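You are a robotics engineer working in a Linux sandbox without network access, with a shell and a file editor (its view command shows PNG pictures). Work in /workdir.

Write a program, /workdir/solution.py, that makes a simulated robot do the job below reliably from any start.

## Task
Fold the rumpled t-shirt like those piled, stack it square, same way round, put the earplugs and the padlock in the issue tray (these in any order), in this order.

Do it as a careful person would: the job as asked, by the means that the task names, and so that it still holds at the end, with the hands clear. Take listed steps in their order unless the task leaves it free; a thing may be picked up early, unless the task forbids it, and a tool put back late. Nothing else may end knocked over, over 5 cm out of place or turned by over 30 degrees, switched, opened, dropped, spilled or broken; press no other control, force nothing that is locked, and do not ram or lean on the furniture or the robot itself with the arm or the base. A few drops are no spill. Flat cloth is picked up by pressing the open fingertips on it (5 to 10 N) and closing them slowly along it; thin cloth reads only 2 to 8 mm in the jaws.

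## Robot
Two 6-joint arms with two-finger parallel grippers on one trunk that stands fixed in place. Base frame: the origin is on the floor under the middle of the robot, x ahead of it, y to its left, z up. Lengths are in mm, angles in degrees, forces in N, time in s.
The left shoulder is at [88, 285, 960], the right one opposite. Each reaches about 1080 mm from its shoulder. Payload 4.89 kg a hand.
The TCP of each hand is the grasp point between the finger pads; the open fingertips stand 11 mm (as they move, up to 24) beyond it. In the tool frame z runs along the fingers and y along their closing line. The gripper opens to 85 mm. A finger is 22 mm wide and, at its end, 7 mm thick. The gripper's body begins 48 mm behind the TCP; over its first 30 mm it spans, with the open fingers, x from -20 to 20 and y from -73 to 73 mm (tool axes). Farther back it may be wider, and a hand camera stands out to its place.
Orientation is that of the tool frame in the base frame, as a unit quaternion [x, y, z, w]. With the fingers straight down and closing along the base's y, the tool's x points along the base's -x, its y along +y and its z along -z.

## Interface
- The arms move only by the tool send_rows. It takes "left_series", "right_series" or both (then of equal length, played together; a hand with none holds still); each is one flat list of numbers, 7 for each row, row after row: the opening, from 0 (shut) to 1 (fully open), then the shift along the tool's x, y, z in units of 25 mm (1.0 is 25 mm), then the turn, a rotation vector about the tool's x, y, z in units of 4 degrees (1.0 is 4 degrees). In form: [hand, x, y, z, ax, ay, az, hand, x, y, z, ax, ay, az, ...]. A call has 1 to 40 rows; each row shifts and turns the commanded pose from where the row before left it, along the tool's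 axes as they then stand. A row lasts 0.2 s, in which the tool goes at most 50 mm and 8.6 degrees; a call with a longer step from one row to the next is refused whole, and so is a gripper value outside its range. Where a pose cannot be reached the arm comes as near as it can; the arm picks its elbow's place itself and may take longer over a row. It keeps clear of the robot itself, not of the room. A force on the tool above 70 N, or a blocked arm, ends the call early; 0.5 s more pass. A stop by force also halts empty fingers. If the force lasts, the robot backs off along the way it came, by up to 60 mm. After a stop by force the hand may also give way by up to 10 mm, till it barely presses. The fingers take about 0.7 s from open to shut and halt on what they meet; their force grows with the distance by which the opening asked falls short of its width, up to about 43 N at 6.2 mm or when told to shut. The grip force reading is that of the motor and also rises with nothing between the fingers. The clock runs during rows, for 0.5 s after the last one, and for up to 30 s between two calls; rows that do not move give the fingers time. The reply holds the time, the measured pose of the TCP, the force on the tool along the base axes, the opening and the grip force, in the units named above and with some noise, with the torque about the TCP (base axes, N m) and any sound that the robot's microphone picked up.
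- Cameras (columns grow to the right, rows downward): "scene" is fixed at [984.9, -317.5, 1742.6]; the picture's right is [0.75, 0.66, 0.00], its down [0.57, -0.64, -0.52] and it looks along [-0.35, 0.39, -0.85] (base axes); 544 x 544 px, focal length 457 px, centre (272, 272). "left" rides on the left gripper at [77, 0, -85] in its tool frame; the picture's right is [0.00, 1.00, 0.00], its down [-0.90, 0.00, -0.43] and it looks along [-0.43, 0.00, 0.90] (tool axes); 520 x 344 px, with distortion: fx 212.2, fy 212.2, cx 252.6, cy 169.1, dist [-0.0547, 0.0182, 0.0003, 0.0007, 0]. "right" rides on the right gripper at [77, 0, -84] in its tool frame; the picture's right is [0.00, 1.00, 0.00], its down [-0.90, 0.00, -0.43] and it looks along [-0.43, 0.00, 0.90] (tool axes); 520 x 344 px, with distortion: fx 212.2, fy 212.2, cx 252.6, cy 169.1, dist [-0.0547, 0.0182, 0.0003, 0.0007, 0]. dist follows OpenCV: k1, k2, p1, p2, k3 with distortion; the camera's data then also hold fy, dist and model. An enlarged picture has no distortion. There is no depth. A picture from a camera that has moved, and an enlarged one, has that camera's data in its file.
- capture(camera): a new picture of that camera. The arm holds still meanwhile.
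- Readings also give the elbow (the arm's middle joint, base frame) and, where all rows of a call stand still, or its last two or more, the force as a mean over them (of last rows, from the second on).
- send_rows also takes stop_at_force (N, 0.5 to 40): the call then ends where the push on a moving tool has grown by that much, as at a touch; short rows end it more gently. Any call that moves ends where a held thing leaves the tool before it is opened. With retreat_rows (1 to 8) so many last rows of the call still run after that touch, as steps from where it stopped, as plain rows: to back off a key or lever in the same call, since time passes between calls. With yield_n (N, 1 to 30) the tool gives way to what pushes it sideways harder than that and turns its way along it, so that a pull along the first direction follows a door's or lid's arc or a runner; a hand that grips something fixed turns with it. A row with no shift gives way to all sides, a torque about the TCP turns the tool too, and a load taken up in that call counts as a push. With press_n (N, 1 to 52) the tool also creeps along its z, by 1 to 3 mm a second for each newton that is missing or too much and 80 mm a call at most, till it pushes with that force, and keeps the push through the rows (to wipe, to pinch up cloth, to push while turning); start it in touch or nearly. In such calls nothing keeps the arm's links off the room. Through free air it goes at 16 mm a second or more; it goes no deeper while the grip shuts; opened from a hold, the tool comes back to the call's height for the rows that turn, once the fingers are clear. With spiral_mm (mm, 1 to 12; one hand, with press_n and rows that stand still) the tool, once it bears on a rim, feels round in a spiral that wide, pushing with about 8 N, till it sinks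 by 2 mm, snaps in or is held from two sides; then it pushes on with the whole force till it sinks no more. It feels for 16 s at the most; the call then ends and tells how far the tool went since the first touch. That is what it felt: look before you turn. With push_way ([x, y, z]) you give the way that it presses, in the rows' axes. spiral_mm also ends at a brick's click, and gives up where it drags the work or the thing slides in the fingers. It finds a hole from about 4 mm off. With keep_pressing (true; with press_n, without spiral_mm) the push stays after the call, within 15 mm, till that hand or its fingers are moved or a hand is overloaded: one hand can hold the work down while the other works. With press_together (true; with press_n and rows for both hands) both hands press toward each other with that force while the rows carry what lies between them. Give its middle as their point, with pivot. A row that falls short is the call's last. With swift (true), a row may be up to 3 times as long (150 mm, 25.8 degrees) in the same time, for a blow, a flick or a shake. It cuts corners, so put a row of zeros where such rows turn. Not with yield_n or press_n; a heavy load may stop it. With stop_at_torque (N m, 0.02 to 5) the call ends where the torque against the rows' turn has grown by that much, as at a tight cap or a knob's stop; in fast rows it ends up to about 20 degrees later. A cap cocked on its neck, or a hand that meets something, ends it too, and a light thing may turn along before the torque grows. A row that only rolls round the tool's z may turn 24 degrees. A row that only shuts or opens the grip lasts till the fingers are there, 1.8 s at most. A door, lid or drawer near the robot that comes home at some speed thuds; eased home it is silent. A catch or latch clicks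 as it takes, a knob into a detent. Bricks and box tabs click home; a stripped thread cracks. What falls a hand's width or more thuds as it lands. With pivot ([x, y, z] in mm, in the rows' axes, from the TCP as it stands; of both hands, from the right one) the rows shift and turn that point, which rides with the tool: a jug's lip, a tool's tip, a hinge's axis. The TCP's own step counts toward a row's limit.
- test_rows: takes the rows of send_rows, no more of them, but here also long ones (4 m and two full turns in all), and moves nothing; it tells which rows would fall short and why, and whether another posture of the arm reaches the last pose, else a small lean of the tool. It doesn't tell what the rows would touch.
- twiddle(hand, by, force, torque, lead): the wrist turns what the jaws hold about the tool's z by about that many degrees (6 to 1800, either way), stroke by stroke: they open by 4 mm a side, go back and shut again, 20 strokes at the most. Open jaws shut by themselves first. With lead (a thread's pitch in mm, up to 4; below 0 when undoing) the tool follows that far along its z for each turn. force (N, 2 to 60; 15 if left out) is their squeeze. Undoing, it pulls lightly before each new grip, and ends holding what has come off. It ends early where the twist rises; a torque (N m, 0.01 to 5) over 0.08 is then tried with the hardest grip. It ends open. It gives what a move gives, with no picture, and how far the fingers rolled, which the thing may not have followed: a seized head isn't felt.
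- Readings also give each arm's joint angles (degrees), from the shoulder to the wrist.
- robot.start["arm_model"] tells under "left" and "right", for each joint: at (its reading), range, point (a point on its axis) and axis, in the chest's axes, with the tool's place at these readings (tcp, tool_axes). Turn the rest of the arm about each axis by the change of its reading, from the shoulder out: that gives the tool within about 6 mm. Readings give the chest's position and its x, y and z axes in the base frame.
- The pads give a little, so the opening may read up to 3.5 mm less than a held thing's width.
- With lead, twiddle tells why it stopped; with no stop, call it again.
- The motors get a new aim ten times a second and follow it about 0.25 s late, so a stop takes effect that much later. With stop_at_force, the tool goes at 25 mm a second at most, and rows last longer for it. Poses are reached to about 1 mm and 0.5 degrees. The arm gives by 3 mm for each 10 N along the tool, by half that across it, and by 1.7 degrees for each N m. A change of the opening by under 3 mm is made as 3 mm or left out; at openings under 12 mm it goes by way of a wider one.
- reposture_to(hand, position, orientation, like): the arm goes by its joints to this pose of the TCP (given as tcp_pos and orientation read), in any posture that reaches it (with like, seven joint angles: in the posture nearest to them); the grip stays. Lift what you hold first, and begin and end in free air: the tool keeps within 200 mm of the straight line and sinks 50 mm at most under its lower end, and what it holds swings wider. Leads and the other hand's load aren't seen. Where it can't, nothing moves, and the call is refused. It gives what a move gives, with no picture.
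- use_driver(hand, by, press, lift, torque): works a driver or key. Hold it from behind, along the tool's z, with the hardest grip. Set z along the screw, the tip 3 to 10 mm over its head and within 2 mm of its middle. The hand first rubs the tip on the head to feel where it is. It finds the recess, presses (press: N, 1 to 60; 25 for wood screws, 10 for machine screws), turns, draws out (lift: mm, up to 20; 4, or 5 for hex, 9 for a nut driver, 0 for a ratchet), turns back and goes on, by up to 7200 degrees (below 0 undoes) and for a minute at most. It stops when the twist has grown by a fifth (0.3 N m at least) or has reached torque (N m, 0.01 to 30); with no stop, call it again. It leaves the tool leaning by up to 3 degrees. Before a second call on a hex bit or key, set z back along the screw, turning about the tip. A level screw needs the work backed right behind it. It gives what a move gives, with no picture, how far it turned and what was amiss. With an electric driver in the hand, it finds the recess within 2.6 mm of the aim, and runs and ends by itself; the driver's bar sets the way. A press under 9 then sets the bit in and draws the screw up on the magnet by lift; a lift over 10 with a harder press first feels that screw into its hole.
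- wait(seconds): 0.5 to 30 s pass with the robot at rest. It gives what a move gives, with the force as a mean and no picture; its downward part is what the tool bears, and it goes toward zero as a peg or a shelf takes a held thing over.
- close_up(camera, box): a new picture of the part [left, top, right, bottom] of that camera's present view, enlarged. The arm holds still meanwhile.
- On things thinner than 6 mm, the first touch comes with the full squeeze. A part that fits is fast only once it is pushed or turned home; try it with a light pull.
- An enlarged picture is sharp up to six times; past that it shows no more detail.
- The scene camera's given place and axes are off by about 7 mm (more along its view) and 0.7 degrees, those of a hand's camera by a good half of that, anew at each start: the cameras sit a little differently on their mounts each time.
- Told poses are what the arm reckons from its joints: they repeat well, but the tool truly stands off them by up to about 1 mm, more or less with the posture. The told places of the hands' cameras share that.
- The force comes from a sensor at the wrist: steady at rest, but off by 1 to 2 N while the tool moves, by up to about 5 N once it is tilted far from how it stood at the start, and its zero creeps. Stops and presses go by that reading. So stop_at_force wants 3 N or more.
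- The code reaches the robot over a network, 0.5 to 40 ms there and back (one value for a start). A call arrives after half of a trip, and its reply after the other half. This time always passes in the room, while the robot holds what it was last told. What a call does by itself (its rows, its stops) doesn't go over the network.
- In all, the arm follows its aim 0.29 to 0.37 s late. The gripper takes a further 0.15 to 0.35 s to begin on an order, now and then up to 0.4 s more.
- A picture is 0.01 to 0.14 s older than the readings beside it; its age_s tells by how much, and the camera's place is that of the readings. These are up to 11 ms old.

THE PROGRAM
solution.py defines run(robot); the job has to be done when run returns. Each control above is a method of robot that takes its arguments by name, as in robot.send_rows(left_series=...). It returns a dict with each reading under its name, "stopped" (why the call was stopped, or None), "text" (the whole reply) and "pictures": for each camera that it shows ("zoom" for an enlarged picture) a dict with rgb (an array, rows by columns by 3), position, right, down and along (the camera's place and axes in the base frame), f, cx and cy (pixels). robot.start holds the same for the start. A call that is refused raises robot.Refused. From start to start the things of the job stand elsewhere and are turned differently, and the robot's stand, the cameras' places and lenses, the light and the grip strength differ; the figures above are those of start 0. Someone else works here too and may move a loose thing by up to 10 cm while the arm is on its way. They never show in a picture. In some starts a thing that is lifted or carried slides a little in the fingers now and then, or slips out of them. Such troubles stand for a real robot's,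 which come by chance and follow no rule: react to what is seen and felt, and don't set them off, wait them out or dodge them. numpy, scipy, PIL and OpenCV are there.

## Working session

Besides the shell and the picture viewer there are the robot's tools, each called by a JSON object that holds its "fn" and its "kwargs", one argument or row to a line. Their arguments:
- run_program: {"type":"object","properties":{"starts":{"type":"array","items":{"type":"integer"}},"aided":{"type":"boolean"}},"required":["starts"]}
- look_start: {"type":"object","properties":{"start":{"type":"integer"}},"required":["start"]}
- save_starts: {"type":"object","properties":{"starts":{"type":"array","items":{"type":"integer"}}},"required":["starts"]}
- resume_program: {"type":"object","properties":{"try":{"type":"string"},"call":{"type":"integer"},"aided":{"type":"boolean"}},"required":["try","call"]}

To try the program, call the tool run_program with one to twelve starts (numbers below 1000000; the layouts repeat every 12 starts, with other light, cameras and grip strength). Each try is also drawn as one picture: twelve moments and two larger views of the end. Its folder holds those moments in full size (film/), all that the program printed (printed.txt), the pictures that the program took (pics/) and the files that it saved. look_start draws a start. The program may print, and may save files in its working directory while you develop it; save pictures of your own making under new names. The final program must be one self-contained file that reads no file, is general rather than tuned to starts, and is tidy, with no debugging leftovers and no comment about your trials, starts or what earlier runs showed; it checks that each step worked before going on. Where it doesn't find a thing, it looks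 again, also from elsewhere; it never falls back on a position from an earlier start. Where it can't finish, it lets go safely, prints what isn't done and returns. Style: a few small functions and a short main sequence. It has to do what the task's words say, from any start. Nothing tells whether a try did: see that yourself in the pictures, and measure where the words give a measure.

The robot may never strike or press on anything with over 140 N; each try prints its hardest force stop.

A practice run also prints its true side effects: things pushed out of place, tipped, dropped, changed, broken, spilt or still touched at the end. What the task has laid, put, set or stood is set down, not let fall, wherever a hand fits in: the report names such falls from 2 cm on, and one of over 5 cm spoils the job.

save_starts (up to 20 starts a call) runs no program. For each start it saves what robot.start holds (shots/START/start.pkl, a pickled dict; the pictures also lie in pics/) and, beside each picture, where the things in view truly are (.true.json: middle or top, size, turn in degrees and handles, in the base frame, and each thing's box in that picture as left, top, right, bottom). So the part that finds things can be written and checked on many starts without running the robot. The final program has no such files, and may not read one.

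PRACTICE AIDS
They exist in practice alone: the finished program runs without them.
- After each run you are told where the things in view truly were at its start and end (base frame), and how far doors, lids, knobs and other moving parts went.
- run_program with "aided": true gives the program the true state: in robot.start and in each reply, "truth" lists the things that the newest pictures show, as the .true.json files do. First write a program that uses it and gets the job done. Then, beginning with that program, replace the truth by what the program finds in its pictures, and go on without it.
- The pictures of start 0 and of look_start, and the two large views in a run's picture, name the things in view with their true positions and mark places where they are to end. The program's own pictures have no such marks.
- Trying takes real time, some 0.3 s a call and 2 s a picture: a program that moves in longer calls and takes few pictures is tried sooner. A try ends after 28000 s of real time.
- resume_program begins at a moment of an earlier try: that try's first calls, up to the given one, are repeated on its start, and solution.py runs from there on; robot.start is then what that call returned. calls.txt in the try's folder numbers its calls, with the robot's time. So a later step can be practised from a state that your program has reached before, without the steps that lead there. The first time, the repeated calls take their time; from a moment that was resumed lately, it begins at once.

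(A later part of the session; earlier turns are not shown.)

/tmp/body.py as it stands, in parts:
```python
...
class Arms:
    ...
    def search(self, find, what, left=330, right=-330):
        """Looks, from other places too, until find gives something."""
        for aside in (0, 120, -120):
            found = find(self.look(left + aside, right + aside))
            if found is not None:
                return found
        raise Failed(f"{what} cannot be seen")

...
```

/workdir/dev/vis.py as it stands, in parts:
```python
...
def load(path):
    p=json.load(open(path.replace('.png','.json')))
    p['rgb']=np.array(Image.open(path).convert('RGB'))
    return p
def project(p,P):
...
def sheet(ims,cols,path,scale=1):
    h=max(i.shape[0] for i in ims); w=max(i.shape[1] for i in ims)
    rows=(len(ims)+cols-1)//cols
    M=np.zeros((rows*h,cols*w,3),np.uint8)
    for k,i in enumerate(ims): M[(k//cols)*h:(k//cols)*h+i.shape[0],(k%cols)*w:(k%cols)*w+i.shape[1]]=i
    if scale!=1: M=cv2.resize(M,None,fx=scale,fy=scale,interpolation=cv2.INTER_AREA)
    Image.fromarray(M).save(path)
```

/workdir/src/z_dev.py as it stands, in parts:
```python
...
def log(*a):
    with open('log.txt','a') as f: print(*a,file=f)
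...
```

```bash
cd /workdir; cat src/e_shirt.py src/z_dev.py; ls dev; cat dev/st.py
```

```text
# ---------------------------------------------------------------- the shirt

CLOTH = TABLE + 26  # height of a shut hand whose tips rest on the cloth


def clear_table(bench):
    """Makes room for the spread shirt."""
    park_items(bench)
    if bench.tray_home.corners()[:, 1].min() < bench.collar + 40:
        slide_tray(bench, bench.tray_home._replace(centre=vec(bench.tray_home.centre[0], bench.collar + 130), yaw=0))
    too_far = bench.pile.corners()[:, 1].max() - (bench.collar - 705)
    if too_far > 0:
        drag_pile(bench, bench.pile.centre - vec(0, too_far + 15))


def pick_up(bench):
    """Takes the heap by a shoulder, then by the hem's corner on that side, and lets it hang between the hands."""
    arms = bench.arms
    heap = long_axis(bench.shirt(TABLE + 22, 330, -200))
    note(arms, f"heap {heap}")  #dev
    arms.pinch({"left": (heap.at(180, -74), heap.yaw, 0)}, 0.55, above=60)
    arms.go(35, left=[Pose(vec(heap.at(181, -84), TABLE + 147)), Pose(vec(heap.at(234, -119), TABLE + 260))])
    arms.check_hold(["left"])
    corner = heap.at(113, 126)
    yaw = heading("right", corner)
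    arms.go(right=Pose(vec(corner + vec(20, -20), TABLE + 160), aim(yaw)))
    cloth = coloured(mosaic([arms.capture("right")], TABLE + 3), "orange")
    points = GRID[ndimage.binary_opening(cloth, iterations=2) & (np.linalg.norm(GRID - corner, axis=2) < 120)]
    if not len(points):
        raise Failed("the hem's corner cannot be seen")
    corner = points[np.argmax(points @ way(heap.yaw + 50))]
    note(arms, f"corner ({corner} local {heap.local(corner)})"); truth('lifted')  #dev
    arms.pinch({"right": (heap._replace(centre=corner).at(-12, -21), yaw, 0)}, 0.45)
    arms.shift(35, right=vec(0, 0, 100))
    line = Box(heap.at(-108, -25), heap.yaw + variant(10, 10, 16), 0, 0)
    arms.go(40, 6, **{hand: Pose(vec(line.at(255 * side), TABLE + 600), aim(line.yaw - 90, 45)) for hand, side in zip(HANDS, (1, -1))})
    return arms.stretch(8)


def spread(bench):
    """Lays the shirt face up, collar to the left, its near side hanging over the table's edge."""
    arms, span = bench.arms, pick_up(bench)
    snap(arms); truth('hang')  #dev
    path = [(1000, 590, 60), (1050, 505, 60), (min(940, bench.front + 320), 420, 50),
            (bench.front - 20, 105, 30), (bench.front - 70, 70, 25), (bench.front - 70, -20, 25)]
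    ys = {"left": bench.collar - 95, "right": bench.collar - 95 - span}
    arms.go(32, 5, **{hand: [Pose(vec(x, y, TABLE + z), aim(0, tilt)) for x, z, tilt in path] for hand, y in ys.items()})
    note(arms, "laid")  #dev
    arms.check_hold()
    arms.release(rise=140)


def pinch_line(bench, mask, point, direction, slide=0):
    """Pinches the cloth at both ends of a line that runs to the left; returns the two places."""
    low, high = ends(mask, point, direction)
    places = {"left": high - 24 * direction, "right": low + 24 * direction}
    note(bench.arms, f"line ({high} {low} {size(high - low):.0f})")  #dev
    bench.arms.pinch({hand: (place, angle(direction), 0) for hand, place in places.items()}, slide=slide * way(angle(direction) - 90))
    return places


def tuck_far_side(bench):
    """Hangs the shirt from its far fold line and lays it again, so that the far side ends underneath."""
    arms, mask = bench.arms, bench.shirt()
    snap(arms); truth('spread')  #dev
    seam, along = far_edge(mask, Y[mask].min() + 60, Y[mask].max() - 290)
    note(arms, f"seam ({seam} {angle(along):.1f})")  #dev
    places = pinch_line(bench, mask, seam + 120 * way(angle(along) + 90), along)
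    ys = {"left": bench.collar - 45, "right": bench.collar - 20 - size(places["left"] - places["right"])}
    arms.go(35, 6, **{hand: [Pose(arms.at(hand) + vec(0, 0, 60)), Pose(vec(bench.front - 70, y, TABLE + 460), aim(90))] for hand, y in ys.items()})
    ys["right"] = ys["left"] - arms.stretch(4)
    snap(arms); truth('hang2')  #dev
    path = [(-70, 260), (30, 110), variant((195, 60), (250, 85), by=2), (295, 36)]
    arms.go(30, 3, **{hand: [Pose(vec(bench.front + x, y, TABLE + z)) for x, z in path] for hand, y in ys.items()})
    note(arms, "laid2")  #dev
    arms.check_hold()
    arms.release()


def carry(arms, places, direction, path, step=25):
    """Moves both holds along a path of (mm along the direction, height), drawn a little apart."""
    out = (places["left"] - places["right"]) * 4 / size(places["left"] - places["right"])
    arms.go(step, 3, **{hand: [Pose(vec(places[hand] + side * out + mm * direction, CLOTH + height)) for mm, height in path]
                        for hand, side in zip(HANDS, (1, -1))})
    note(arms, "carried")  #dev
    arms.check_hold()


def tuck_near_side(bench):
    """Draws the near side up onto the table and lays its fold line back over it."""
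    arms, mask = bench.arms, bench.shirt()
    snap(arms); truth('fold1')  #dev
    fold, along = far_edge(mask, Y[mask].min() + 60, Y[mask].max() - 80)
    note(arms, f"far fold ({fold} {angle(along):.1f})")  #dev
    away = way(angle(along) - 90)
    places = pinch_line(bench, mask, fold - 277 * away, way(angle(along) + 1), 18)
    carry(arms, places, away, [(50, 53), (202, 196)])
    carry(arms, places, away, [(40, 43), (14, 9)])
    arms.release()


def pinch_across(bench, mask, strip, below, inset, slide=0):
    """Pinches the strip inside both of its sides, so far below its collar end; returns the two places."""
    near, far = ends(mask, strip.at(strip.length / 2 - below + 40), way(strip.yaw - 90))
    places = {"left": strip._replace(centre=near).at(-40, -inset), "right": strip._replace(centre=far).at(-40, inset)}
    note(bench.arms, f"across ({near} {far} {size(far - near):.0f})")  #dev
    bench.arms.pinch({"left": (places["left"], strip.yaw - 110, 22), "right": (places["right"], strip.yaw - 70, 0)},
                     slide=slide * way(strip.yaw), above=62)
    return places


def tuck_lower_half(bench):
    """Lifts the strip at its cross fold and lays it back over the lower half."""
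    arms, mask = bench.arms, bench.shirt(TABLE + 8)
    snap(arms); truth('fold2')  #dev
    strip = squared(mask, 90)
    note(arms, f"strip {strip}")  #dev
    places = pinch_across(bench, mask, strip, 370, 22, 18)
    carry(arms, places, way(strip.yaw), [(50, 53), variant((150, 185), (175, 140), by=3)])
    carry(arms, places, way(strip.yaw), [(40, 48), (14, 16)])
    arms.release()


def stack(bench):
    """Brings the pile up to the folded shirt, turned the same way, and draws the shirt onto it."""
    arms, mask = bench.arms, bench.shirt(TABLE + 12, 330, -100)
    snap(arms); truth('packet')  #dev
    packet = squared(mask, 90)
    note(arms, f"packet {packet}")  #dev
    drag_pile(bench, vec(bench.lane, Y[mask].min() - 100 - bench.pile.width / 2))
    truth('staged', 'pile', 'pile0')  #dev
    turn_pile(bench, packet._replace(centre=packet.at(-packet.length / 2 - 32 - bench.pile.length / 2)))
    pile = bench.see_pile(packet.local(GRID)[..., 0] < -packet.length / 2 - 5)
    truth('turned', 'pile', 'pile0')  #dev
    places = pinch_across(bench, mask, packet, 340, 30)
    half = size(places["left"] - places["right"]) / 2 + 4
    start = packet._replace(centre=(places["left"] + places["right"]) / 2)
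    path = [(start, -10, 58), (pile, pile.length / 2 - 60, 72), (pile, 65 - pile.length / 2, 72), (pile, 26 - pile.length / 2, PILE_HEIGHT + 14)]
    arms.go(18, 3, **{hand: [Pose(vec(box.at(along, side * half), CLOTH + height)) for box, along, height in path]
                      for hand, side in zip(HANDS, (1, -1))})
    note(arms, "slid")  #dev
    arms.check_hold()
    arms.release()
    bench.see_pile()
    snap(arms, 'right', (90, 0, 430, 344)); truth('stacked', 'shirt', 'pile', 'pile0')  #dev


def return_pile(bench):
    home = bench.pile_home
    if abs(bench.pile.yaw - home.yaw) > 10:
        turn_pile(bench, home._replace(centre=vec(bench.lane, max(home.centre[1], -250))))
    push_pile(bench, home.centre)
    snap(bench.arms, 'right', (90, 0, 430, 344)); truth('home', 'shirt', 'pile', 'pile0')  #dev


def run(robot):
    arms = Arms(robot)
    bench = Bench(arms)
    note(arms, f"bench ({bench.front} {bench.end} {bench.collar}) {bench.pile}")  #dev
    for steps in ((clear_table, spread, tuck_far_side, tuck_near_side, tuck_lower_half, park_items, stack), (return_pile,), (fill_tray,)):
        try:
            for step in steps:
                note(arms, f"== ({step.__name__})")  #dev
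                tried(1, step, bench)
        except Failed as trouble:
            print(f"Not done: {step.__name__.replace('_', ' ')}: {trouble}")
    arms.look()
import time, traceback
T0=time.time(); THINGS={}; CALLS=[0]
np.set_printoptions(precision=0,suppress=True,linewidth=200)
def log(*a):
    with open('log.txt','a') as f: print(*a,file=f)
def note_reply(rep,options={}):
    CALLS[0]+=1
    for t in rep.get('truth') or []:
        if 'centre' not in t: continue
        n=t['name']; THINGS['shirt' if 'rumpled' in n or 'own_corners' in t else ('pile' if t['centre'][2]>760 else 'pile0') if 'folded' in n else 'tray' if 'tray' in n else n]=t
    if rep.get('stopped') and 'as was asked' not in rep['stopped']: log('  stopped:',rep['stopped'][:160])
    extra=[l[:220] for l in rep.get('text','').split('\n') if l and not l.startswith(('left_','right_','chest','time','stopped','stops so far','truth')) and 'joints allow' not in l]
    if options is not None and extra and 'pictures' in rep and not rep['pictures'] and len(extra)<6: log('  text:',extra)
def note(arms,tag):
    L=arms.reply; i=lambda v:np.round(v).astype(int).tolist()
    import re
    tag=re.sub(r'(\d\.\d)\d+',r'\1',tag.replace('array','').replace('np.float64','').replace('Box',''))
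    log(f"#{CALLS[0]} t={L['time']} w={time.time()-T0:.0f} {tag}",*([] if '(' in tag else [f"| {h[0]} {i(L[h+'_tcp_pos'])} F{i(L[h+'_contact_force'])} w{L[h+'_gripper_width']} g{L[h+'_gripper_force']}" for h in HANDS]))
def truth(tag,*names):
    i=lambda v:np.round(v).astype(int).tolist()
    for n in names or ('shirt',):
        t=THINGS.get(n)
        if t is None: continue
        if n=='shirt': log('   ',tag,'own',i(t['own_corners']),'neck',i(t['neck']),'open',t['lies_open'],'top',t['top_z'])
        else: log('   ',tag,n,i(t['centre']),t['yaw'])
def snap(arms,camera='scene',box=None):
    note_reply(arms.robot.close_up(camera=camera,box=[float(b) for b in box]) if box else arms.robot.capture(camera=camera),None)
CENT={0:(859,139),1:(867,0),2:(821,0),3:(771,103),4:(777,-17),5:(726,194),6:(846,115),7:(792,136),8:(728,80),9:(886,98),10:(855,205),11:(774,-9)}
LAYOUT=[0]
def variant(*options,by=1): return options[(LAYOUT[0]//by)%len(options)]
_run=run
def run(robot):
    note_reply(robot.start,None)
    if 'shirt' in THINGS: LAYOUT[0]=min(CENT,key=lambda k:np.hypot(*(np.array(CENT[k])-THINGS['shirt']['centre'][:2])))
    log('layout',LAYOUT[0])
    try: _run(robot)
    except Exception: log(traceback.format_exc()); print('error')
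    truth('end',*THINGS)
col.py
dry.py
e1.py
e2.py
e3.py
e4.py
e5.py
fake.py
lib0.py
lib1.py
lib2.py
mos.py
p1.py
show.py
st.py
stage.py
vis.py
import sys,glob,os,re; sys.path.insert(0,'/workdir/dev')
from vis import *
# usage: st.py run stages cols scale [starts] [x0,x1,y0,y1] : top view at the look that precedes the k-th scene picture; stage = name in the log
run=sys.argv[1]; stages=sys.argv[2].split(','); cols=int(sys.argv[3]); s=float(sys.argv[4])
only=[int(i) for i in sys.argv[5].split(',')] if len(sys.argv)>5 and sys.argv[5]!='-' else None
a=(*([int(v) for v in sys.argv[6].split(',')] if len(sys.argv)>6 else (540,1140,-420,520)),s)
Z={'stacked':790,'home':790,'packet':755,'fold2':750}
ims=[]
for d in sorted(glob.glob(f'/workdir/runs/{run}_*'),key=lambda p:int(re.findall(r'\d+',p)[-1])):
    if only and int(re.findall(r'\d+',d)[-1]) not in only: continue
    fs=sorted(glob.glob(d+'/pics/*.png'),key=lambda f:int(os.path.basename(f).split('_')[0]))
    prs=[(f,g) for f,g in zip(fs,fs[1:]) if f.endswith('left.png') and g.endswith('right.png') and not os.path.basename(f).startswith('000')]
    L=open(d+'/log.txt').read().split('\n'); row=[]
    for st in stages:
        name,_,nth=st.partition(':')
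        hits=[i for i,l in enumerate(L) if l.strip().startswith(name+' own')]
        if len(hits)<=int(nth or 0): row.append(np.zeros((10,10,3),np.uint8)); continue
        n=next((int(l[1:].split()[0]) for l in L[hits[int(nth or 0)]:] if l.startswith('#')),9999)
        k=sum(1 for l in open(d+'/calls.txt') if l.split()[0].isdigit() and int(l.split()[0])<n and ('capture' in l or 'close_up' in l))
        taken=[f for f in fs if not os.path.basename(f).startswith('000')][:k]
        f,g=[p for p in prs if p[1] in taken][-1]
        P,Q=load(f),load(g); z=Z.get(name,744)
        A,B=ortho(P,z,*a),ortho(Q,z,*a)
        c=max(0,int((a[3]-(P['position'][1]+Q['position'][1])/2)/s)); A[:,c:]=B[:,c:]
        im=grid(A,*a); cv2.putText(im,os.path.basename(d)[9:]+' '+name,(30,30),0,.6,(255,255,255),2); row.append(im)
    if any(len(r)>10 for r in row): ims+=row
sheet(ims,cols,'/workdir/pics/t.png',1)
```

View /workdir/start0/pics/000_scene.png

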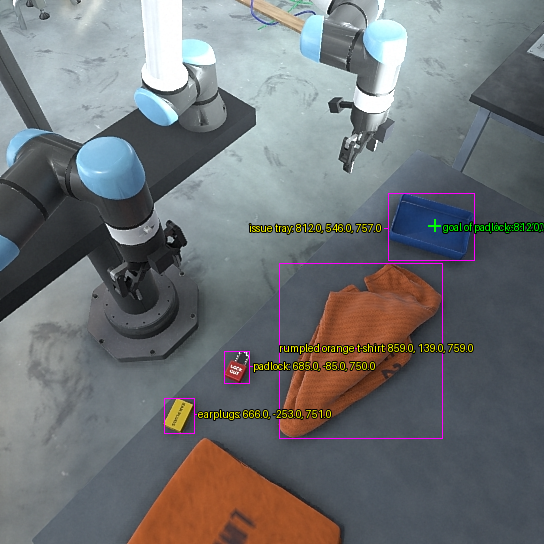

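```bash
cd /workdir; python3 dev/st.py 014 spread,fold1,fold2,packet 4 2.2 38,41,43,46; cat runs/014_start43/log.txt | cut -c1-230
```

```text
layout 7
#10 t=4.6 w=13 bench (624.0 -598.0 415.0) (centre=([ 920., -355.]), yaw=4.0, length=353.2, width=286.9)
#10 t=4.6 w=13 == (clear_table)
#24 t=13.4 w=31 padlock (centre=([ 688., -337.]), yaw=276.3, length=48.1, width=46.8) seen (centre=([ 685., -334.]), yaw=-82.8, length=44.9, width=44.1)
#26 t=14.6 w=34 padlock (centre=([ 685., -334.]), yaw=-82.8, length=44.9, width=44.1) seen (centre=([ 685., -335.]), yaw=-82.8, length=46.4, width=43.1)
#29 t=18.8 w=38 gripped | l [690, 330, 1256] F[-1, 0, 1] w85.1 g0.1 | r [686, -335, 767] F[-1, 0, 0] w40.0 g23.8
  stopped: stopped in row 6 (right hand): the held thing left the tool; the commanded pose is now the measured one
#30 t=20.3 w=42 FAILED move_item: stopped in row 6 (right hand): the held thing left the tool; the commanded pose is now the measured one
#37 t=29.8 w=57 padlock (centre=([ 683., -357.]), yaw=303.6, length=47.4, width=46.3) seen (centre=([ 678., -353.]), yaw=-54.4, length=44.7, width=43.8)
#39 t=31.0 w=61 padlock (centre=([ 678., -353.]), yaw=-54.4, length=44.7, width=43.8) seen (centre=([ 678., -353.]), yaw=-53.1, length=44.8, width=43.2)
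#42 t=35.9 w=68 gripped | l [690, 330, 1255] F[0, -1, 0] w85.1 g0.1 | r [678, -350, 768] F[0, 0, 0] w40.3 g23.5
#44 t=41.0 w=79 set down | l [690, 330, 1255] F[-1, 0, 1] w85.1 g0.0 | r [663, -508, 768] F[0, 0, 0] w40.3 g24.0
#54 t=52.2 w=96 earplugs (centre=([ 679., -259.]), yaw=-53.1, length=63.2, width=45.6) seen (centre=([ 674., -252.]), yaw=-53.1, length=64.0, width=42.8)
#56 t=53.3 w=98 earplugs (centre=([ 674., -252.]), yaw=-53.1, length=64.0, width=42.8) seen (centre=([ 675., -252.]), yaw=-52.4, length=63.9, width=41.9)
#59 t=57.9 w=105 gripped | l [690, 330, 1255] F[0, 0, 0] w85.1 g0.1 | r [674, -251, 768] F[0, 0, 1] w39.7 g24.0
#61 t=62.9 w=117 set down | l [690, 330, 1255] F[0, 0, 0] w85.1 g0.1 | r [663, -414, 767] F[0, 0, 1] w39.7 g24.1
#66 t=68.7 w=127 pile (centre=([ 920., -355.]), yaw=4.2, length=352.7, width=286.9)
#69 t=76.0 w=139 dragged | l [690, 380, 1254] F[-1, 0, 1] w85.1 g0.0 | r [889, -460, 786] F[0, 6, 10] w86.1 g0.9
#72 t=79.0 w=145 pile (centre=([ 918., -447.]), yaw=4.5, length=352.0, width=287.0)
#72 t=79.0 w=145 == (spread)
#75 t=81.1 w=150 heap (centre=([788., 150.]), yaw=95.7, length=0, width=0)
#77 t=87.1 w=178 touch | l [845, 336, 765] F[0, 0, 3] w46.7 g0.9 | r [690, -199, 1255] F[-1, 0, 0] w85.1 g0.0
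#78 t=89.3 w=210 shut | l [845, 336, 768] F[-2, 0, 7] w6.1 g16.6 | r [690, -200, 1255] F[0, 0, 0] w85.1 g0.1
#81 t=94.5 w=302 corner ([656. 252.] local [114. 122.])
    lifted own [[652, 254, 742], [813, 121, 757], [738, 213, 741], [874, 457, 895]] neck [834, 360, 794] open 0.26 top 999.0
#83 t=98.2 w=384 touch | l [882, 395, 996] F[-1, 0, 0] w5.8 g15.9 | r [678, 242, 765] F[0, 0, 1] w38.1 g0.2
#84 t=103.8 w=500 shut | l [882, 395, 996] F[-1, 0, 0] w5.8 g15.3 | r [679, 242, 766] F[1, 0, 8] w3.2 g3.3
#88 t=112.8 w=687 taut | l [749, 308, 1336] F[2, -8, 1] w6.1 g16.1 | r [899, -219, 1334] F[-5, 6, 1] w1.9 g23.8
    hang own [[908, -217, 1305], [912, -195, 855], [782, 299, 794], [757, 325, 1240]] neck [728, 287, 1132] open 0.1 top 1354.0
#91 t=122.2 w=910 laid | l [551, 325, 722] F[1, -8, 2] w6.1 g16.5 | r [551, -229, 721] F[-2, 6, 1] w1.9 g23.7
#93 t=126.0 w=987 == (tuck_far_side)
    spread own [[613, -160, 607], [971, -181, 742], [1022, 364, 741], [589, 293, 473]] neck [697, 294, 742] open 0.58 top 781.0
#97 t=128.7 w=1006 seam ([972. -24.] 91.3)
#97 t=128.7 w=1006 line ([843. 367.] [ 856. -178.] 545)
#100 t=135.7 w=1081 touch | l [842, 341, 767] F[0, 0, 2] w43.2 g0.1 | r [856, -154, 765] F[0, -1, 2] w42.2 g0.4
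#101 t=141.3 w=1215 shut | l [843, 341, 768] F[0, -1, 6] w3.5 g23.9 | r [857, -154, 766] F[1, 0, 7] w5.1 g5.1
#104 t=149.5 w=1405 taut | l [555, 410, 1198] F[0, -4, -1] w3.5 g23.3 | r [556, -143, 1198] F[0, 3, -1] w4.5 g3.1
    hang2 own [[556, -143, 814], [570, -137, 1087], [616, 393, 1022], [532, 340, 677]] neck [580, 411, 995] open 0.1 top 1190.0
#106 t=155.5 w=1547 laid2 | l [920, 371, 778] F[-1, -4, 1] w3.5 g23.6 | r [917, -184, 777] F[0, 4, 1] w4.5 g2.9
#108 t=158.1 w=1588 == (tuck_near_side)
    fold1 own [[598, -183, 701], [840, -161, 742], [769, 356, 741], [593, 316, 554]] neck [744, 358, 742] open 0.57 top 784.0
#112 t=161.1 w=1598 far fold ([940.  65.] 90.9)
#112 t=161.1 w=1598 line ([652. 416.] [ 672. -188.] 605)
#115 t=168.4 w=1681 touch | l [651, 395, 768] F[-1, 0, 2] w42.9 g0.0 | r [671, -166, 765] F[0, 0, 2] w42.9 g0.1
#116 t=174.6 w=1839 shut | l [670, 395, 768] F[-2, 1, 7] w7.7 g10.4 | r [689, -165, 767] F[0, 1, 6] w3.8 g23.8
#117 t=178.0 w=1930 carried | l [854, 399, 957] F[0, 0, 0] w6.7 g9.8 | r [873, -166, 957] F[0, 0, -1] w3.8 g23.7
#118 t=181.2 w=2003 carried | l [666, 396, 773] F[1, 0, 4] w7.0 g9.7 | r [685, -167, 772] F[0, 0, 2] w3.8 g23.2
#120 t=184.8 w=2072 == (tuck_lower_half)
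    fold2 own [[756, -197, 742], [840, -161, 741], [768, 357, 741], [742, 342, 751]] neck [749, 372, 766] open 0.45 top 785.0
#124 t=187.8 w=2082 strip (centre=([807., 114.]), yaw=92.5, length=(607.9), width=(262.4))
#124 t=187.8 w=2082 across ([699.  83.] [940.  94.] 241)
#127 t=195.8 w=2166 touch | l [724, 43, 769] F[0, 0, 2] w43.2 g0.5 | r [917, 55, 769] F[-1, -1, 3] w43.2 g0.2
#128 t=202.0 w=2298 shut | l [725, 61, 770] F[0, -1, 7] w2.9 g24.2 | r [917, 74, 770] F[-1, -1, 7] w4.5 g7.7
#129 t=205.0 w=2355 carried | l [712, 194, 947] F[0, 0, -1] w2.9 g23.7 | r [917, 203, 948] F[-3, -1, 1] w3.8 g6.4
#130 t=208.2 w=2426 carried | l [718, 58, 778] F[0, 1, 2] w2.9 g23.8 | r [923, 67, 779] F[-1, 1, 2] w4.5 g7.3
#132 t=210.8 w=2480 == (park_items)
#144 t=217.9 w=2506 == (stack)
    packet own [[761, 79, 742], [882, 161, 741], [769, 356, 741], [744, 340, 750]] neck [752, 369, 765] open 0.29 top 791.0
#148 t=220.7 w=2514 packet (centre=([814., 228.]), yaw=91.4, length=(373.4), width=(290.8))
#151 t=224.0 w=2522 pile (centre=([ 921., -446.]), yaw=4.1, length=352.7, width=288.1)
#154 t=233.2 w=2546 dragged | l [689, 381, 1255] F[-1, 0, 0] w84.8 g0.0 | r [887, -210, 786] F[0, -6, 8] w86.1 g0.9
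#157 t=236.2 w=2556 pile (centre=([ 915., -212.]), yaw=3.9, length=352.1, width=287.1)
    staged pile [919, -207, 768] -87.0
    staged pile0 [935, -211, 749] -89.0
#160 t=245.3 w=2574 squeezed | l [867, -56, 774] F[0, 1, 0] w25.3 g0.0 | r [885, -370, 772] F[0, -1, 0] w25.9 g0.1
#161 t=253.1 w=2600 turned | l [674, -222, 772] F[-5, 0, 1] w25.3 g0.1 | r [976, -191, 774] F[5, -1, 2] w25.6 g0.1
#166 t=259.9 w=2614 pile (centre=([ 828., -166.]), yaw=93.1, length=360.8, width=286.1)
    turned pile [822, -164, 769] 4.0
    turned pile0 [827, -148, 749] -1.0
#166 t=259.9 w=2614 across ([674. 112.] [962. 119.] 289)
#169 t=268.1 w=2694 touch | l [704, 72, 780] F[0, 0, 2] w42.2 g0.3 | r [932, 79, 778] F[-1, -1, 4] w42.2 g0.5
#170 t=270.5 w=2760 shut | l [706, 73, 780] F[-1, 3, 7] w4.8 g24.0 | r [932, 79, 776] F[-2, -1, 5] w3.5 g23.7
#171 t=276.9 w=2912 slid | l [718, -325, 820] F[0, 1, 3] w4.5 g23.5 | r [956, -314, 816] F[-1, 2, 3] w3.5 g24.2
#176 t=284.3 w=2966 pile (centre=([ 839., -153.]), yaw=93.8, length=408.5, width=327.4)
    stacked own [[743, -95, 784], [939, -102, 785], [809, -10, 784], [777, -35, 788]] neck [778, -23, 791] open 0.31 top 826.0
    stacked pile [822, -164, 769] 4.0
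    stacked pile0 [827, -148, 749] -1.0
#177 t=284.3 w=2967 == (return_pile)
#180 t=294.5 w=3001 squeezed | l [660, -204, 772] F[-1, 0, 0] w25.6 g0.0 | r [1024, -184, 773] F[-1, 0, 1] w25.6 g0.1
  text: ['left hand out of reach, approached as far as the arm can: row 29 (row 29: joint 3 at its end (1 is at the shoulder); short by 9.0 mm and 2.0 degrees)']
#181 t=300.9 w=3116 turned | l [847, -68, 774] F[-1, 3, 2] w25.6 g0.0 | r [878, -394, 774] F[0, 0, 0] w25.6 g0.0
#186 t=307.3 w=3151 pile (centre=([ 931., -212.]), yaw=18.2, length=417.4, width=323.5)
#190 t=317.5 w=3208 pushed | l [694, 378, 1254] F[0, 0, 0] w85.1 g0.0 | r [918, -174, 762] F[-1, 2, 1] w72.3 g0.1
#194 t=322.3 w=3228 pile (centre=([ 957., -333.]), yaw=11.1, length=418.4, width=322.6)
    home own [[991, -246, 784], [1006, -441, 784], [1080, -301, 784], [1052, -272, 788]] neck [1065, -271, 791] open 0.31 top 826.0
    home pile [932, -330, 769] -74.0
    home pile0 [941, -332, 749] -73.0
#195 t=322.3 w=3229 == (fill_tray)
#198 t=324.5 w=3234 tray (centre=([772., 552.]), yaw=-0.9, length=208.5, width=164.3) goal (centre=([744.,  10.]), yaw=0, length=208.1, width=164.8)
#201 t=331.0 w=3246 tray gripped | l [776, 628, 777] F[0, 0, 1] w2.9 g19.4 | r [690, -329, 1256] F[0, -1, 0] w85.1 g0.0
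#207 t=342.5 w=3271 tray (centre=([742.,  15.]), yaw=0.0, length=210.0, width=188.0) goal (centre=([744.,  10.]), yaw=0, length=208.1, width=164.8)
#218 t=349.7 w=3290 earplugs (centre=([ 668., -417.]), yaw=-90.0, length=64.0, width=42.0) seen (centre=([ 665., -415.]), yaw=-90.0, length=64.0, width=40.0)
#220 t=350.8 w=3293 earplugs (centre=([ 665., -415.]), yaw=-90.0, length=64.0, width=40.0) seen (centre=([ 665., -415.]), yaw=-90.0, length=64.0, width=40.0)
#223 t=355.5 w=3304 gripped | l [690, 330, 1255] F[0, 1, 0] w85.1 g0.0 | r [665, -414, 767] F[0, 0, 0] w39.7 g23.5
#225 t=362.0 w=3334 set down | l [690, 330, 1255] F[0, 0, 0] w85.1 g0.1 | r [789, 16, 772] F[0, 0, 1] w39.0 g23.2
#244 t=375.3 w=3372 padlock (centre=([ 668., -509.]), yaw=-90.0, length=48.0, width=46.0) seen (centre=([ 664., -511.]), yaw=-90.0, length=44.0, width=42.0)
#246 t=376.5 w=3375 padlock (centre=([ 664., -511.]), yaw=-90.0, length=44.0, width=42.0) seen (centre=([ 664., -512.]), yaw=-90.0, length=46.0, width=42.0)
#249 t=381.5 w=3384 gripped | l [690, 330, 1255] F[-1, 0, 1] w85.1 g0.0 | r [663, -514, 768] F[0, 0, 0] w40.0 g23.8
#251 t=388.3 w=3405 set down | l [690, 330, 1255] F[0, 0, 0] w85.1 g0.0 | r [695, 14, 772] F[0, -1, 1] w40.0 g23.6
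#262 t=397.3 w=3427 tray (centre=([742.,  15.]), yaw=0.0, length=210.0, width=188.0) goal (centre=([772., 552.]), yaw=-0.9, length=208.1, width=164.8)
#265 t=403.8 w=3442 tray gripped | l [744, 103, 779] F[0, 0, 1] w2.9 g19.7 | r [690, -330, 1255] F[0, -1, 0] w85.1 g0.1
#271 t=414.6 w=3469 tray (centre=([771., 563.]), yaw=-1.1, length=206.7, width=164.3) goal (centre=([772., 552.]), yaw=-0.9, length=208.1, width=164.8)
    end own [[991, -246, 784], [1006, -441, 784], [1080, -301, 784], [1052, -272, 788]] neck [1065, -271, 791] open 0.31 top 826.0
    end earplugs [818, 566, 755] 89.0
    end padlock [723, 552, 754] 179.0
    end pile [932, -330, 769] -74.0
    end pile0 [941, -332, 749] -73.0
    end tray [769, 568, 757] -91.0
```

View /workdir/pics/t.png

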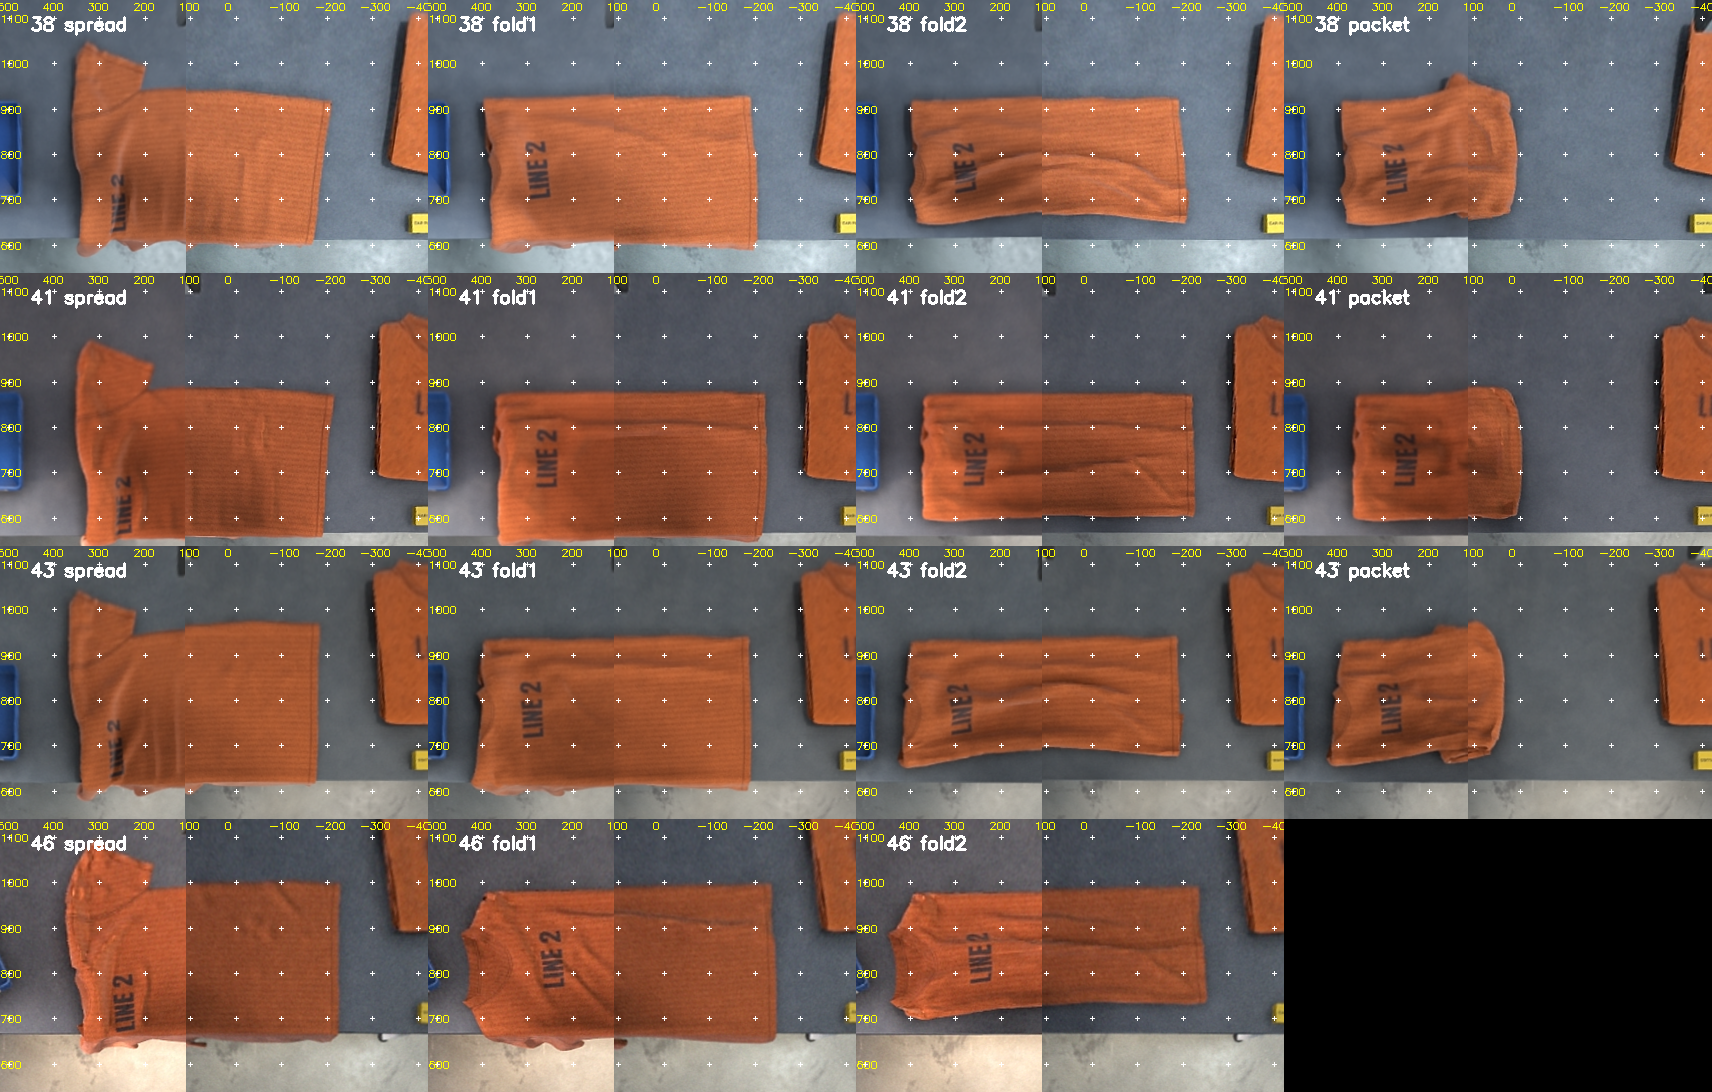

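```bash
cd /workdir; cat dev/vis.py; ls runs/014_start43/pics | head -80 | tr '\n' ' '; ls shots; cat shots/0/pics/000_scene.true.json 2>/dev/null | head -c 1800
```

```text
import numpy as np, cv2, json, pickle
from PIL import Image
def load(path):
    p=json.load(open(path.replace('.png','.json')))
    p['rgb']=np.array(Image.open(path).convert('RGB'))
    return p
def project(p,P):
    P=np.asarray(P,float)-np.asarray(p['position'])
    z=P@np.asarray(p['along']); z=np.where(z>1,z,np.nan)
    x=P@np.asarray(p['right'])/z; y=P@np.asarray(p['down'])/z
    if p.get('dist') is not None:
        k1,k2,p1,p2,k3=p['dist']; r2=x*x+y*y
        r2=np.where(r2<3.5,r2,np.nan)
        k=1+k1*r2+k2*r2*r2+k3*r2**3
        x,y=x*k+2*p1*x*y+p2*(r2+2*x*x), y*k+p1*(r2+2*y*y)+2*p2*x*y
    return np.stack([p['cx']+p['f']*x,p['cy']+p.get('fy',p['f'])*y],-1)
def ortho(p,z=740,x0=300,x1=1600,y0=-1000,y1=1000,s=2.0):
    # picture: up = +x, left = +y
    xs=np.arange(x1,x0,-s); ys=np.arange(y1,y0,-s)
    X,Y=np.meshgrid(xs,ys,indexing='ij')
    uv=np.nan_to_num(project(p,np.stack([X,Y,np.full_like(X,z)],-1)),nan=-9).astype(np.float32)
    return cv2.remap(p['rgb'],uv[...,0]-.5,uv[...,1]-.5,cv2.INTER_CUBIC)
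def grid(im,x0=300,x1=1600,y0=-1000,y1=1000,s=2.0,step=100):
    im=np.ascontiguousarray(im)
    for x in range(int(np.ceil(x0/step))*step,int(x1),step):
        r=int((x1-x)/s); 
        cv2.putText(im,str(x),(0,r+4),0,.35,(255,255,0),1)
        for y in range(int(np.ceil(y0/step))*step,int(y1),step):
            cv2.drawMarker(im,(int((y1-y)/s),r),(255,255,255),cv2.MARKER_CROSS,5,1)
    for y in range(int(np.ceil(y0/step))*step,int(y1),step):
        cv2.putText(im,str(y),(int((y1-y)/s)-12,10),0,.35,(255,255,0),1)
    return im
def sheet(ims,cols,path,scale=1):
    h=max(i.shape[0] for i in ims); w=max(i.shape[1] for i in ims)
    rows=(len(ims)+cols-1)//cols
    M=np.zeros((rows*h,cols*w,3),np.uint8)
    for k,i in enumerate(ims): M[(k//cols)*h:(k//cols)*h+i.shape[0],(k%cols)*w:(k%cols)*w+i.shape[1]]=i
    if scale!=1: M=cv2.resize(M,None,fx=scale,fy=scale,interpolation=cv2.INTER_AREA)
    Image.fromarray(M).save(path)
000_left.json 000_left.png 000_right.json 000_right.png 000_scene.json 000_scene.png 002_left.json 002_left.png 003_right.json 003_right.png 005_left.json 005_left.png 006_right.json 006_right.png 008_left.json 008_left.png 009_right.json 009_right.png 012_left.json 012_left.png 013_right.json 013_right.png 015_left.json 015_left.png 016_right.json 016_right.png 018_left.json 018_left.png 019_right.json 019_right.png 021_left.json 021_left.png 022_right.json 022_right.png 025_right.json 025_right.png 027_right.json 027_right.png 037_left.json 037_left.png 038_right.json 038_right.png 040_right.json 040_right.png 043_right.json 043_right.png 054_left.json 054_left.png 055_right.json 055_right.png 057_left.json 057_left.png 058_right.json 058_right.png 061_right.json 061_right.png 063_right.json 063_right.png 075_left.json 075_left.png 076_right.json 076_right.png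 082_left.json 082_left.png 083_right.json 083_right.png 086_left.json 086_left.png 087_right.json 087_right.png 095_right.json 095_right.png 105_scene.json 105_scene.png 113_left.json 113_left.png 114_right.json 114_right.png 115_scene.json 115_scene.png 0
1
10
11
2
3
4
5
6
7
8
9
{"time_s": 0.0, "things": [{"name": "rumpled orange t-shirt", "centre": [859.0, 139.0, 759.0], "corners": [[944.0, 380.0, 748.0], [797.0, 382.0, 749.0], [842.0, -127.0, 754.0], [895.0, -108.0, 762.0]], "top_z": 804.0, "own_corners": [[758.0, 264.0, 743.0], [861.0, 79.0, 755.0], [821.0, 199.0, 741.0], [827.0, 369.0, 741.0]], "lies_open": 0.26, "neck": [894.0, 227.0, 742.0], "box": [279, 263, 442, 438]}, {"name": "earplugs", "centre": [666.0, -253.0, 751.0], "size": [60.0, 40.0, 22.0], "yaw": -71.0, "tilt": 0, "foot_top_z": [740.0, 762.0], "box": [164, 398, 194, 433]}, {"name": "issue tray", "top": [812.0, 546.0, 744.0], "size": [144.0, 194.0], "yaw": -70.0}, {"name": "padlock", "centre": [685.0, -85.0, 750.0], "size": [40.0, 74.0, 20.0], "yaw": 17.0, "tilt": 0, "foot_top_z": [740.0, 760.0], "box": [224, 351, 249, 383]}, {"name": "issue tray", "centre": [812.0, 546.0, 757.0], "size": [150.0, 200.0, 35.0], "yaw": -70.0, "tilt": 0, "foot_top_z": [740.0, 775.0], "box": [388, 193, 474, 260]}]}
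```

```bash
cd /workdir; cat > dev/heap.py <<'E'
import sys,glob,os,re; sys.path.insert(0,'/workdir/dev')
from vis import *
run=sys.argv[1]; ims=[]
for k in sys.argv[2].split(','):
    d=f'/workdir/runs/{run}_start{k}'
    L=open(d+'/log.txt').read()
    m=re.search(r'#(\d+) .* heap \(centre=\(\[ *(-?\d+)\., *(-?\d+)\.\]\), yaw=([\d.]+)',L); n,cx,cy,yaw=map(float,m.groups())
    fs=[f for f in sorted(glob.glob(d+'/pics/*.png'),key=lambda f:int(os.path.basename(f).split('_')[0])) if not os.path.basename(f).startswith('000')]
    c=sum(1 for l in open(d+'/calls.txt') if l.split()[0].isdigit() and int(l.split()[0])<n and ('capture' in l or 'close_up' in l))
    P=load([f for f in fs[:c] if f.endswith('left.png')][-1])
    s=0.9; al=np.arange(300,-100,-s); ac=np.arange(-180,180,s)
    C,A=np.meshgrid(ac,al,indexing='ij'); u=np.array([np.cos(np.radians(yaw)),np.sin(np.radians(yaw))]); v=np.array([-u[1],u[0]])
    W=np.array([cx,cy])+A[...,None]*u+C[...,None]*v
    uv=np.nan_to_num(project(P,np.dstack([W,np.full_like(A,760)]))).astype(np.float32)
    im=cv2.remap(P['rgb'],uv[...,0]-.5,uv[...,1]-.5,cv2.INTER_CUBIC)
    g=im.astype(float); im=np.clip((g-g.mean())*1.8+120,0,255).astype(np.uint8).copy()
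    for a in range(-50,300,50):
        cv2.putText(im,str(a),(int((300-a)/s)-10,10),0,.35,(255,255,0),1)
        for b in range(-150,180,50): cv2.drawMarker(im,(int((300-a)/s),int((b+180)/s)),(255,255,255),0,4,1); cv2.putText(im,str(b),(0,int((b+180)/s)),0,.35,(255,255,0),1)
    cv2.circle(im,(int((300-180)/s),int((-74+180)/s)),5,(0,255,0),1)
    cv2.putText(im,k,(30,30),0,.6,(255,255,255),2); ims.append(im)
sheet(ims,3,'/workdir/pics/t.png')
E
python3 dev/heap.py 014 36,38,40,41,43,46; grep -h "hang own\|taut" runs/009_*/log.txt | cut -c1-200 | head -30
```

```text
#32 taut t=65.2 wall=695 | l [851, 366, 1333] F [1, -5, 0] w 4.8 g 27.2 | r [851, -180, 1328] F [-2, 7, -3] w 3.3 g 26.6
    hang own [[867, -168, 1300], [874, -152, 841], [923, 342, 797], [871, 386, 1240]] neck [836, 376, 1136] open 0.09 top 1350.0
#47 taut t=98.2 wall=1565 | l [554, 415, 1197] F [0, -4, -1] w 3.3 g 27.4 | r [554, -179, 1198] F [0, 5, 0] w 4.0 g 26.9
#32 taut t=71.0 wall=789 | l [852, 214, 1332] F [2, -6, -2] w 5.2 g 20.1 | r [850, -330, 1330] F [1, 6, -2] w 2.9 g 8.2
    hang own [[868, -325, 1308], [860, -322, 852], [881, 192, 782], [887, 228, 1238]] neck [877, 235, 1117] open 0.1 top 1348.0
#32 taut t=67.6 wall=780 | l [851, 259, 1331] F [1, -6, 0] w 4.3 g 38.1 | r [850, -289, 1330] F [0, 6, -2] w 2.3 g 11.7
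    hang own [[872, -280, 1312], [869, -270, 851], [861, 223, 787], [886, 275, 1238]] neck [904, 275, 1125] open 0.1 top 1351.0
#32 taut t=64.9 wall=679 | l [850, 271, 1333] F [-2, -7, 0] w 5.7 g 20.7 | r [851, -279, 1330] F [2, 6, -1] w 2.3 g 21.3
    hang own [[872, -265, 1316], [871, -267, 850], [851, 250, 789], [882, 274, 1238]] neck [935, 232, 1135] open 0.09 top 1350.0
#32 taut t=69.5 wall=815 | l [850, 213, 1332] F [-1, -6, -2] w 4.4 g 23.3 | r [855, -334, 1329] F [1, 5, 0] w 3.7 g 8.8
    hang own [[872, -326, 1306], [872, -313, 851], [921, 178, 796], [889, 224, 1237]] neck [843, 219, 1130] open 0.09 top 1353.0
#32 taut t=72.1 wall=1019 | l [849, 445, 1333] F [1, -6, -2] w 4.8 g 22.9 | r [848, -96, 1330] F [0, 7, -1] w 2.4 g 22.9
    hang own [[870, -90, 1309], [873, -84, 850], [914, 418, 792], [877, 461, 1243]] neck [824, 444, 1131] open 0.09 top 1353.0
#32 taut t=66.2 wall=739 | l [851, 289, 1333] F [-1, -8, 0] w 4.3 g 42.8 | r [850, -260, 1330] F [0, 8, -2] w 2.3 g 42.7
    hang own [[864, -255, 1304], [869, -239, 847], [865, 253, 790], [883, 304, 1240]] neck [913, 327, 1130] open 0.09 top 1352.0
#27 taut t=56.3 wall=694 | l [850, 436, 1332] F [0, -8, -1] w 4.4 g 36.7 | r [851, -102, 1332] F [-1, 6, -1] w 2.4 g 36.9
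    hang own [[868, -96, 1309], [876, -95, 853], [916, 414, 790], [877, 455, 1240]] neck [825, 438, 1127] open 0.09 top 1352.0
#42 taut t=92.8 wall=1840 | l [554, 454, 1197] F [0, -4, -1] w 4.1 g 36.9 | r [553, -137, 1197] F [0, 4, -1] w 3.7 g 37.3
#32 taut t=68.4 wall=815 | l [848, 341, 1332] F [2, -6, -1] w 5.2 g 18.8 | r [856, -210, 1330] F [-1, 7, -2] w 2.3 g 25.9
    hang own [[875, -206, 1312], [865, -190, 851], [864, 308, 789], [868, 356, 1241]] neck [891, 376, 1129] open 0.09 top 1351.0
#32 taut t=67.5 wall=700 | l [851, 263, 1332] F [0, -4, -1] w 4.1 g 32.7 | r [852, -282, 1329] F [2, 3, -1] w 4.3 g 10.6
    hang own [[866, -269, 1305], [882, -259, 835], [857, 255, 776], [886, 277, 1233]] neck [942, 253, 1113] open 0.09 top 1346.0
#32 taut t=67.0 wall=826 | l [846, 446, 1331] F [2, -9, -1] w 4.8 g 24.3 | r [850, -93, 1333] F [0, 10, 2] w 3.2 g 36.9
    hang own [[863, -84, 1298], [869, -78, 844], [915, 430, 798], [871, 461, 1241]] neck [818, 428, 1136] open 0.09 top 1352.0
#47 taut t=103.9 wall=1777 | l [591, 464, 1197] F [0, -4, 0] w 3.5 g 36.8 | r [592, -100, 1198] F [0, 4, 0] w 3.5 g 37.0
#32 taut t=71.3 wall=891 | l [847, 248, 1333] F [0, -9, 0] w 4.8 g 23.6 | r [850, -291, 1331] F [-1, 7, -2] w 3.5 g 24.2
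    hang own [[866, -283, 1309], [873, -283, 857], [876, 211, 785], [869, 274, 1244]] neck [859, 292, 1128] open 0.09 top 1354.0
```

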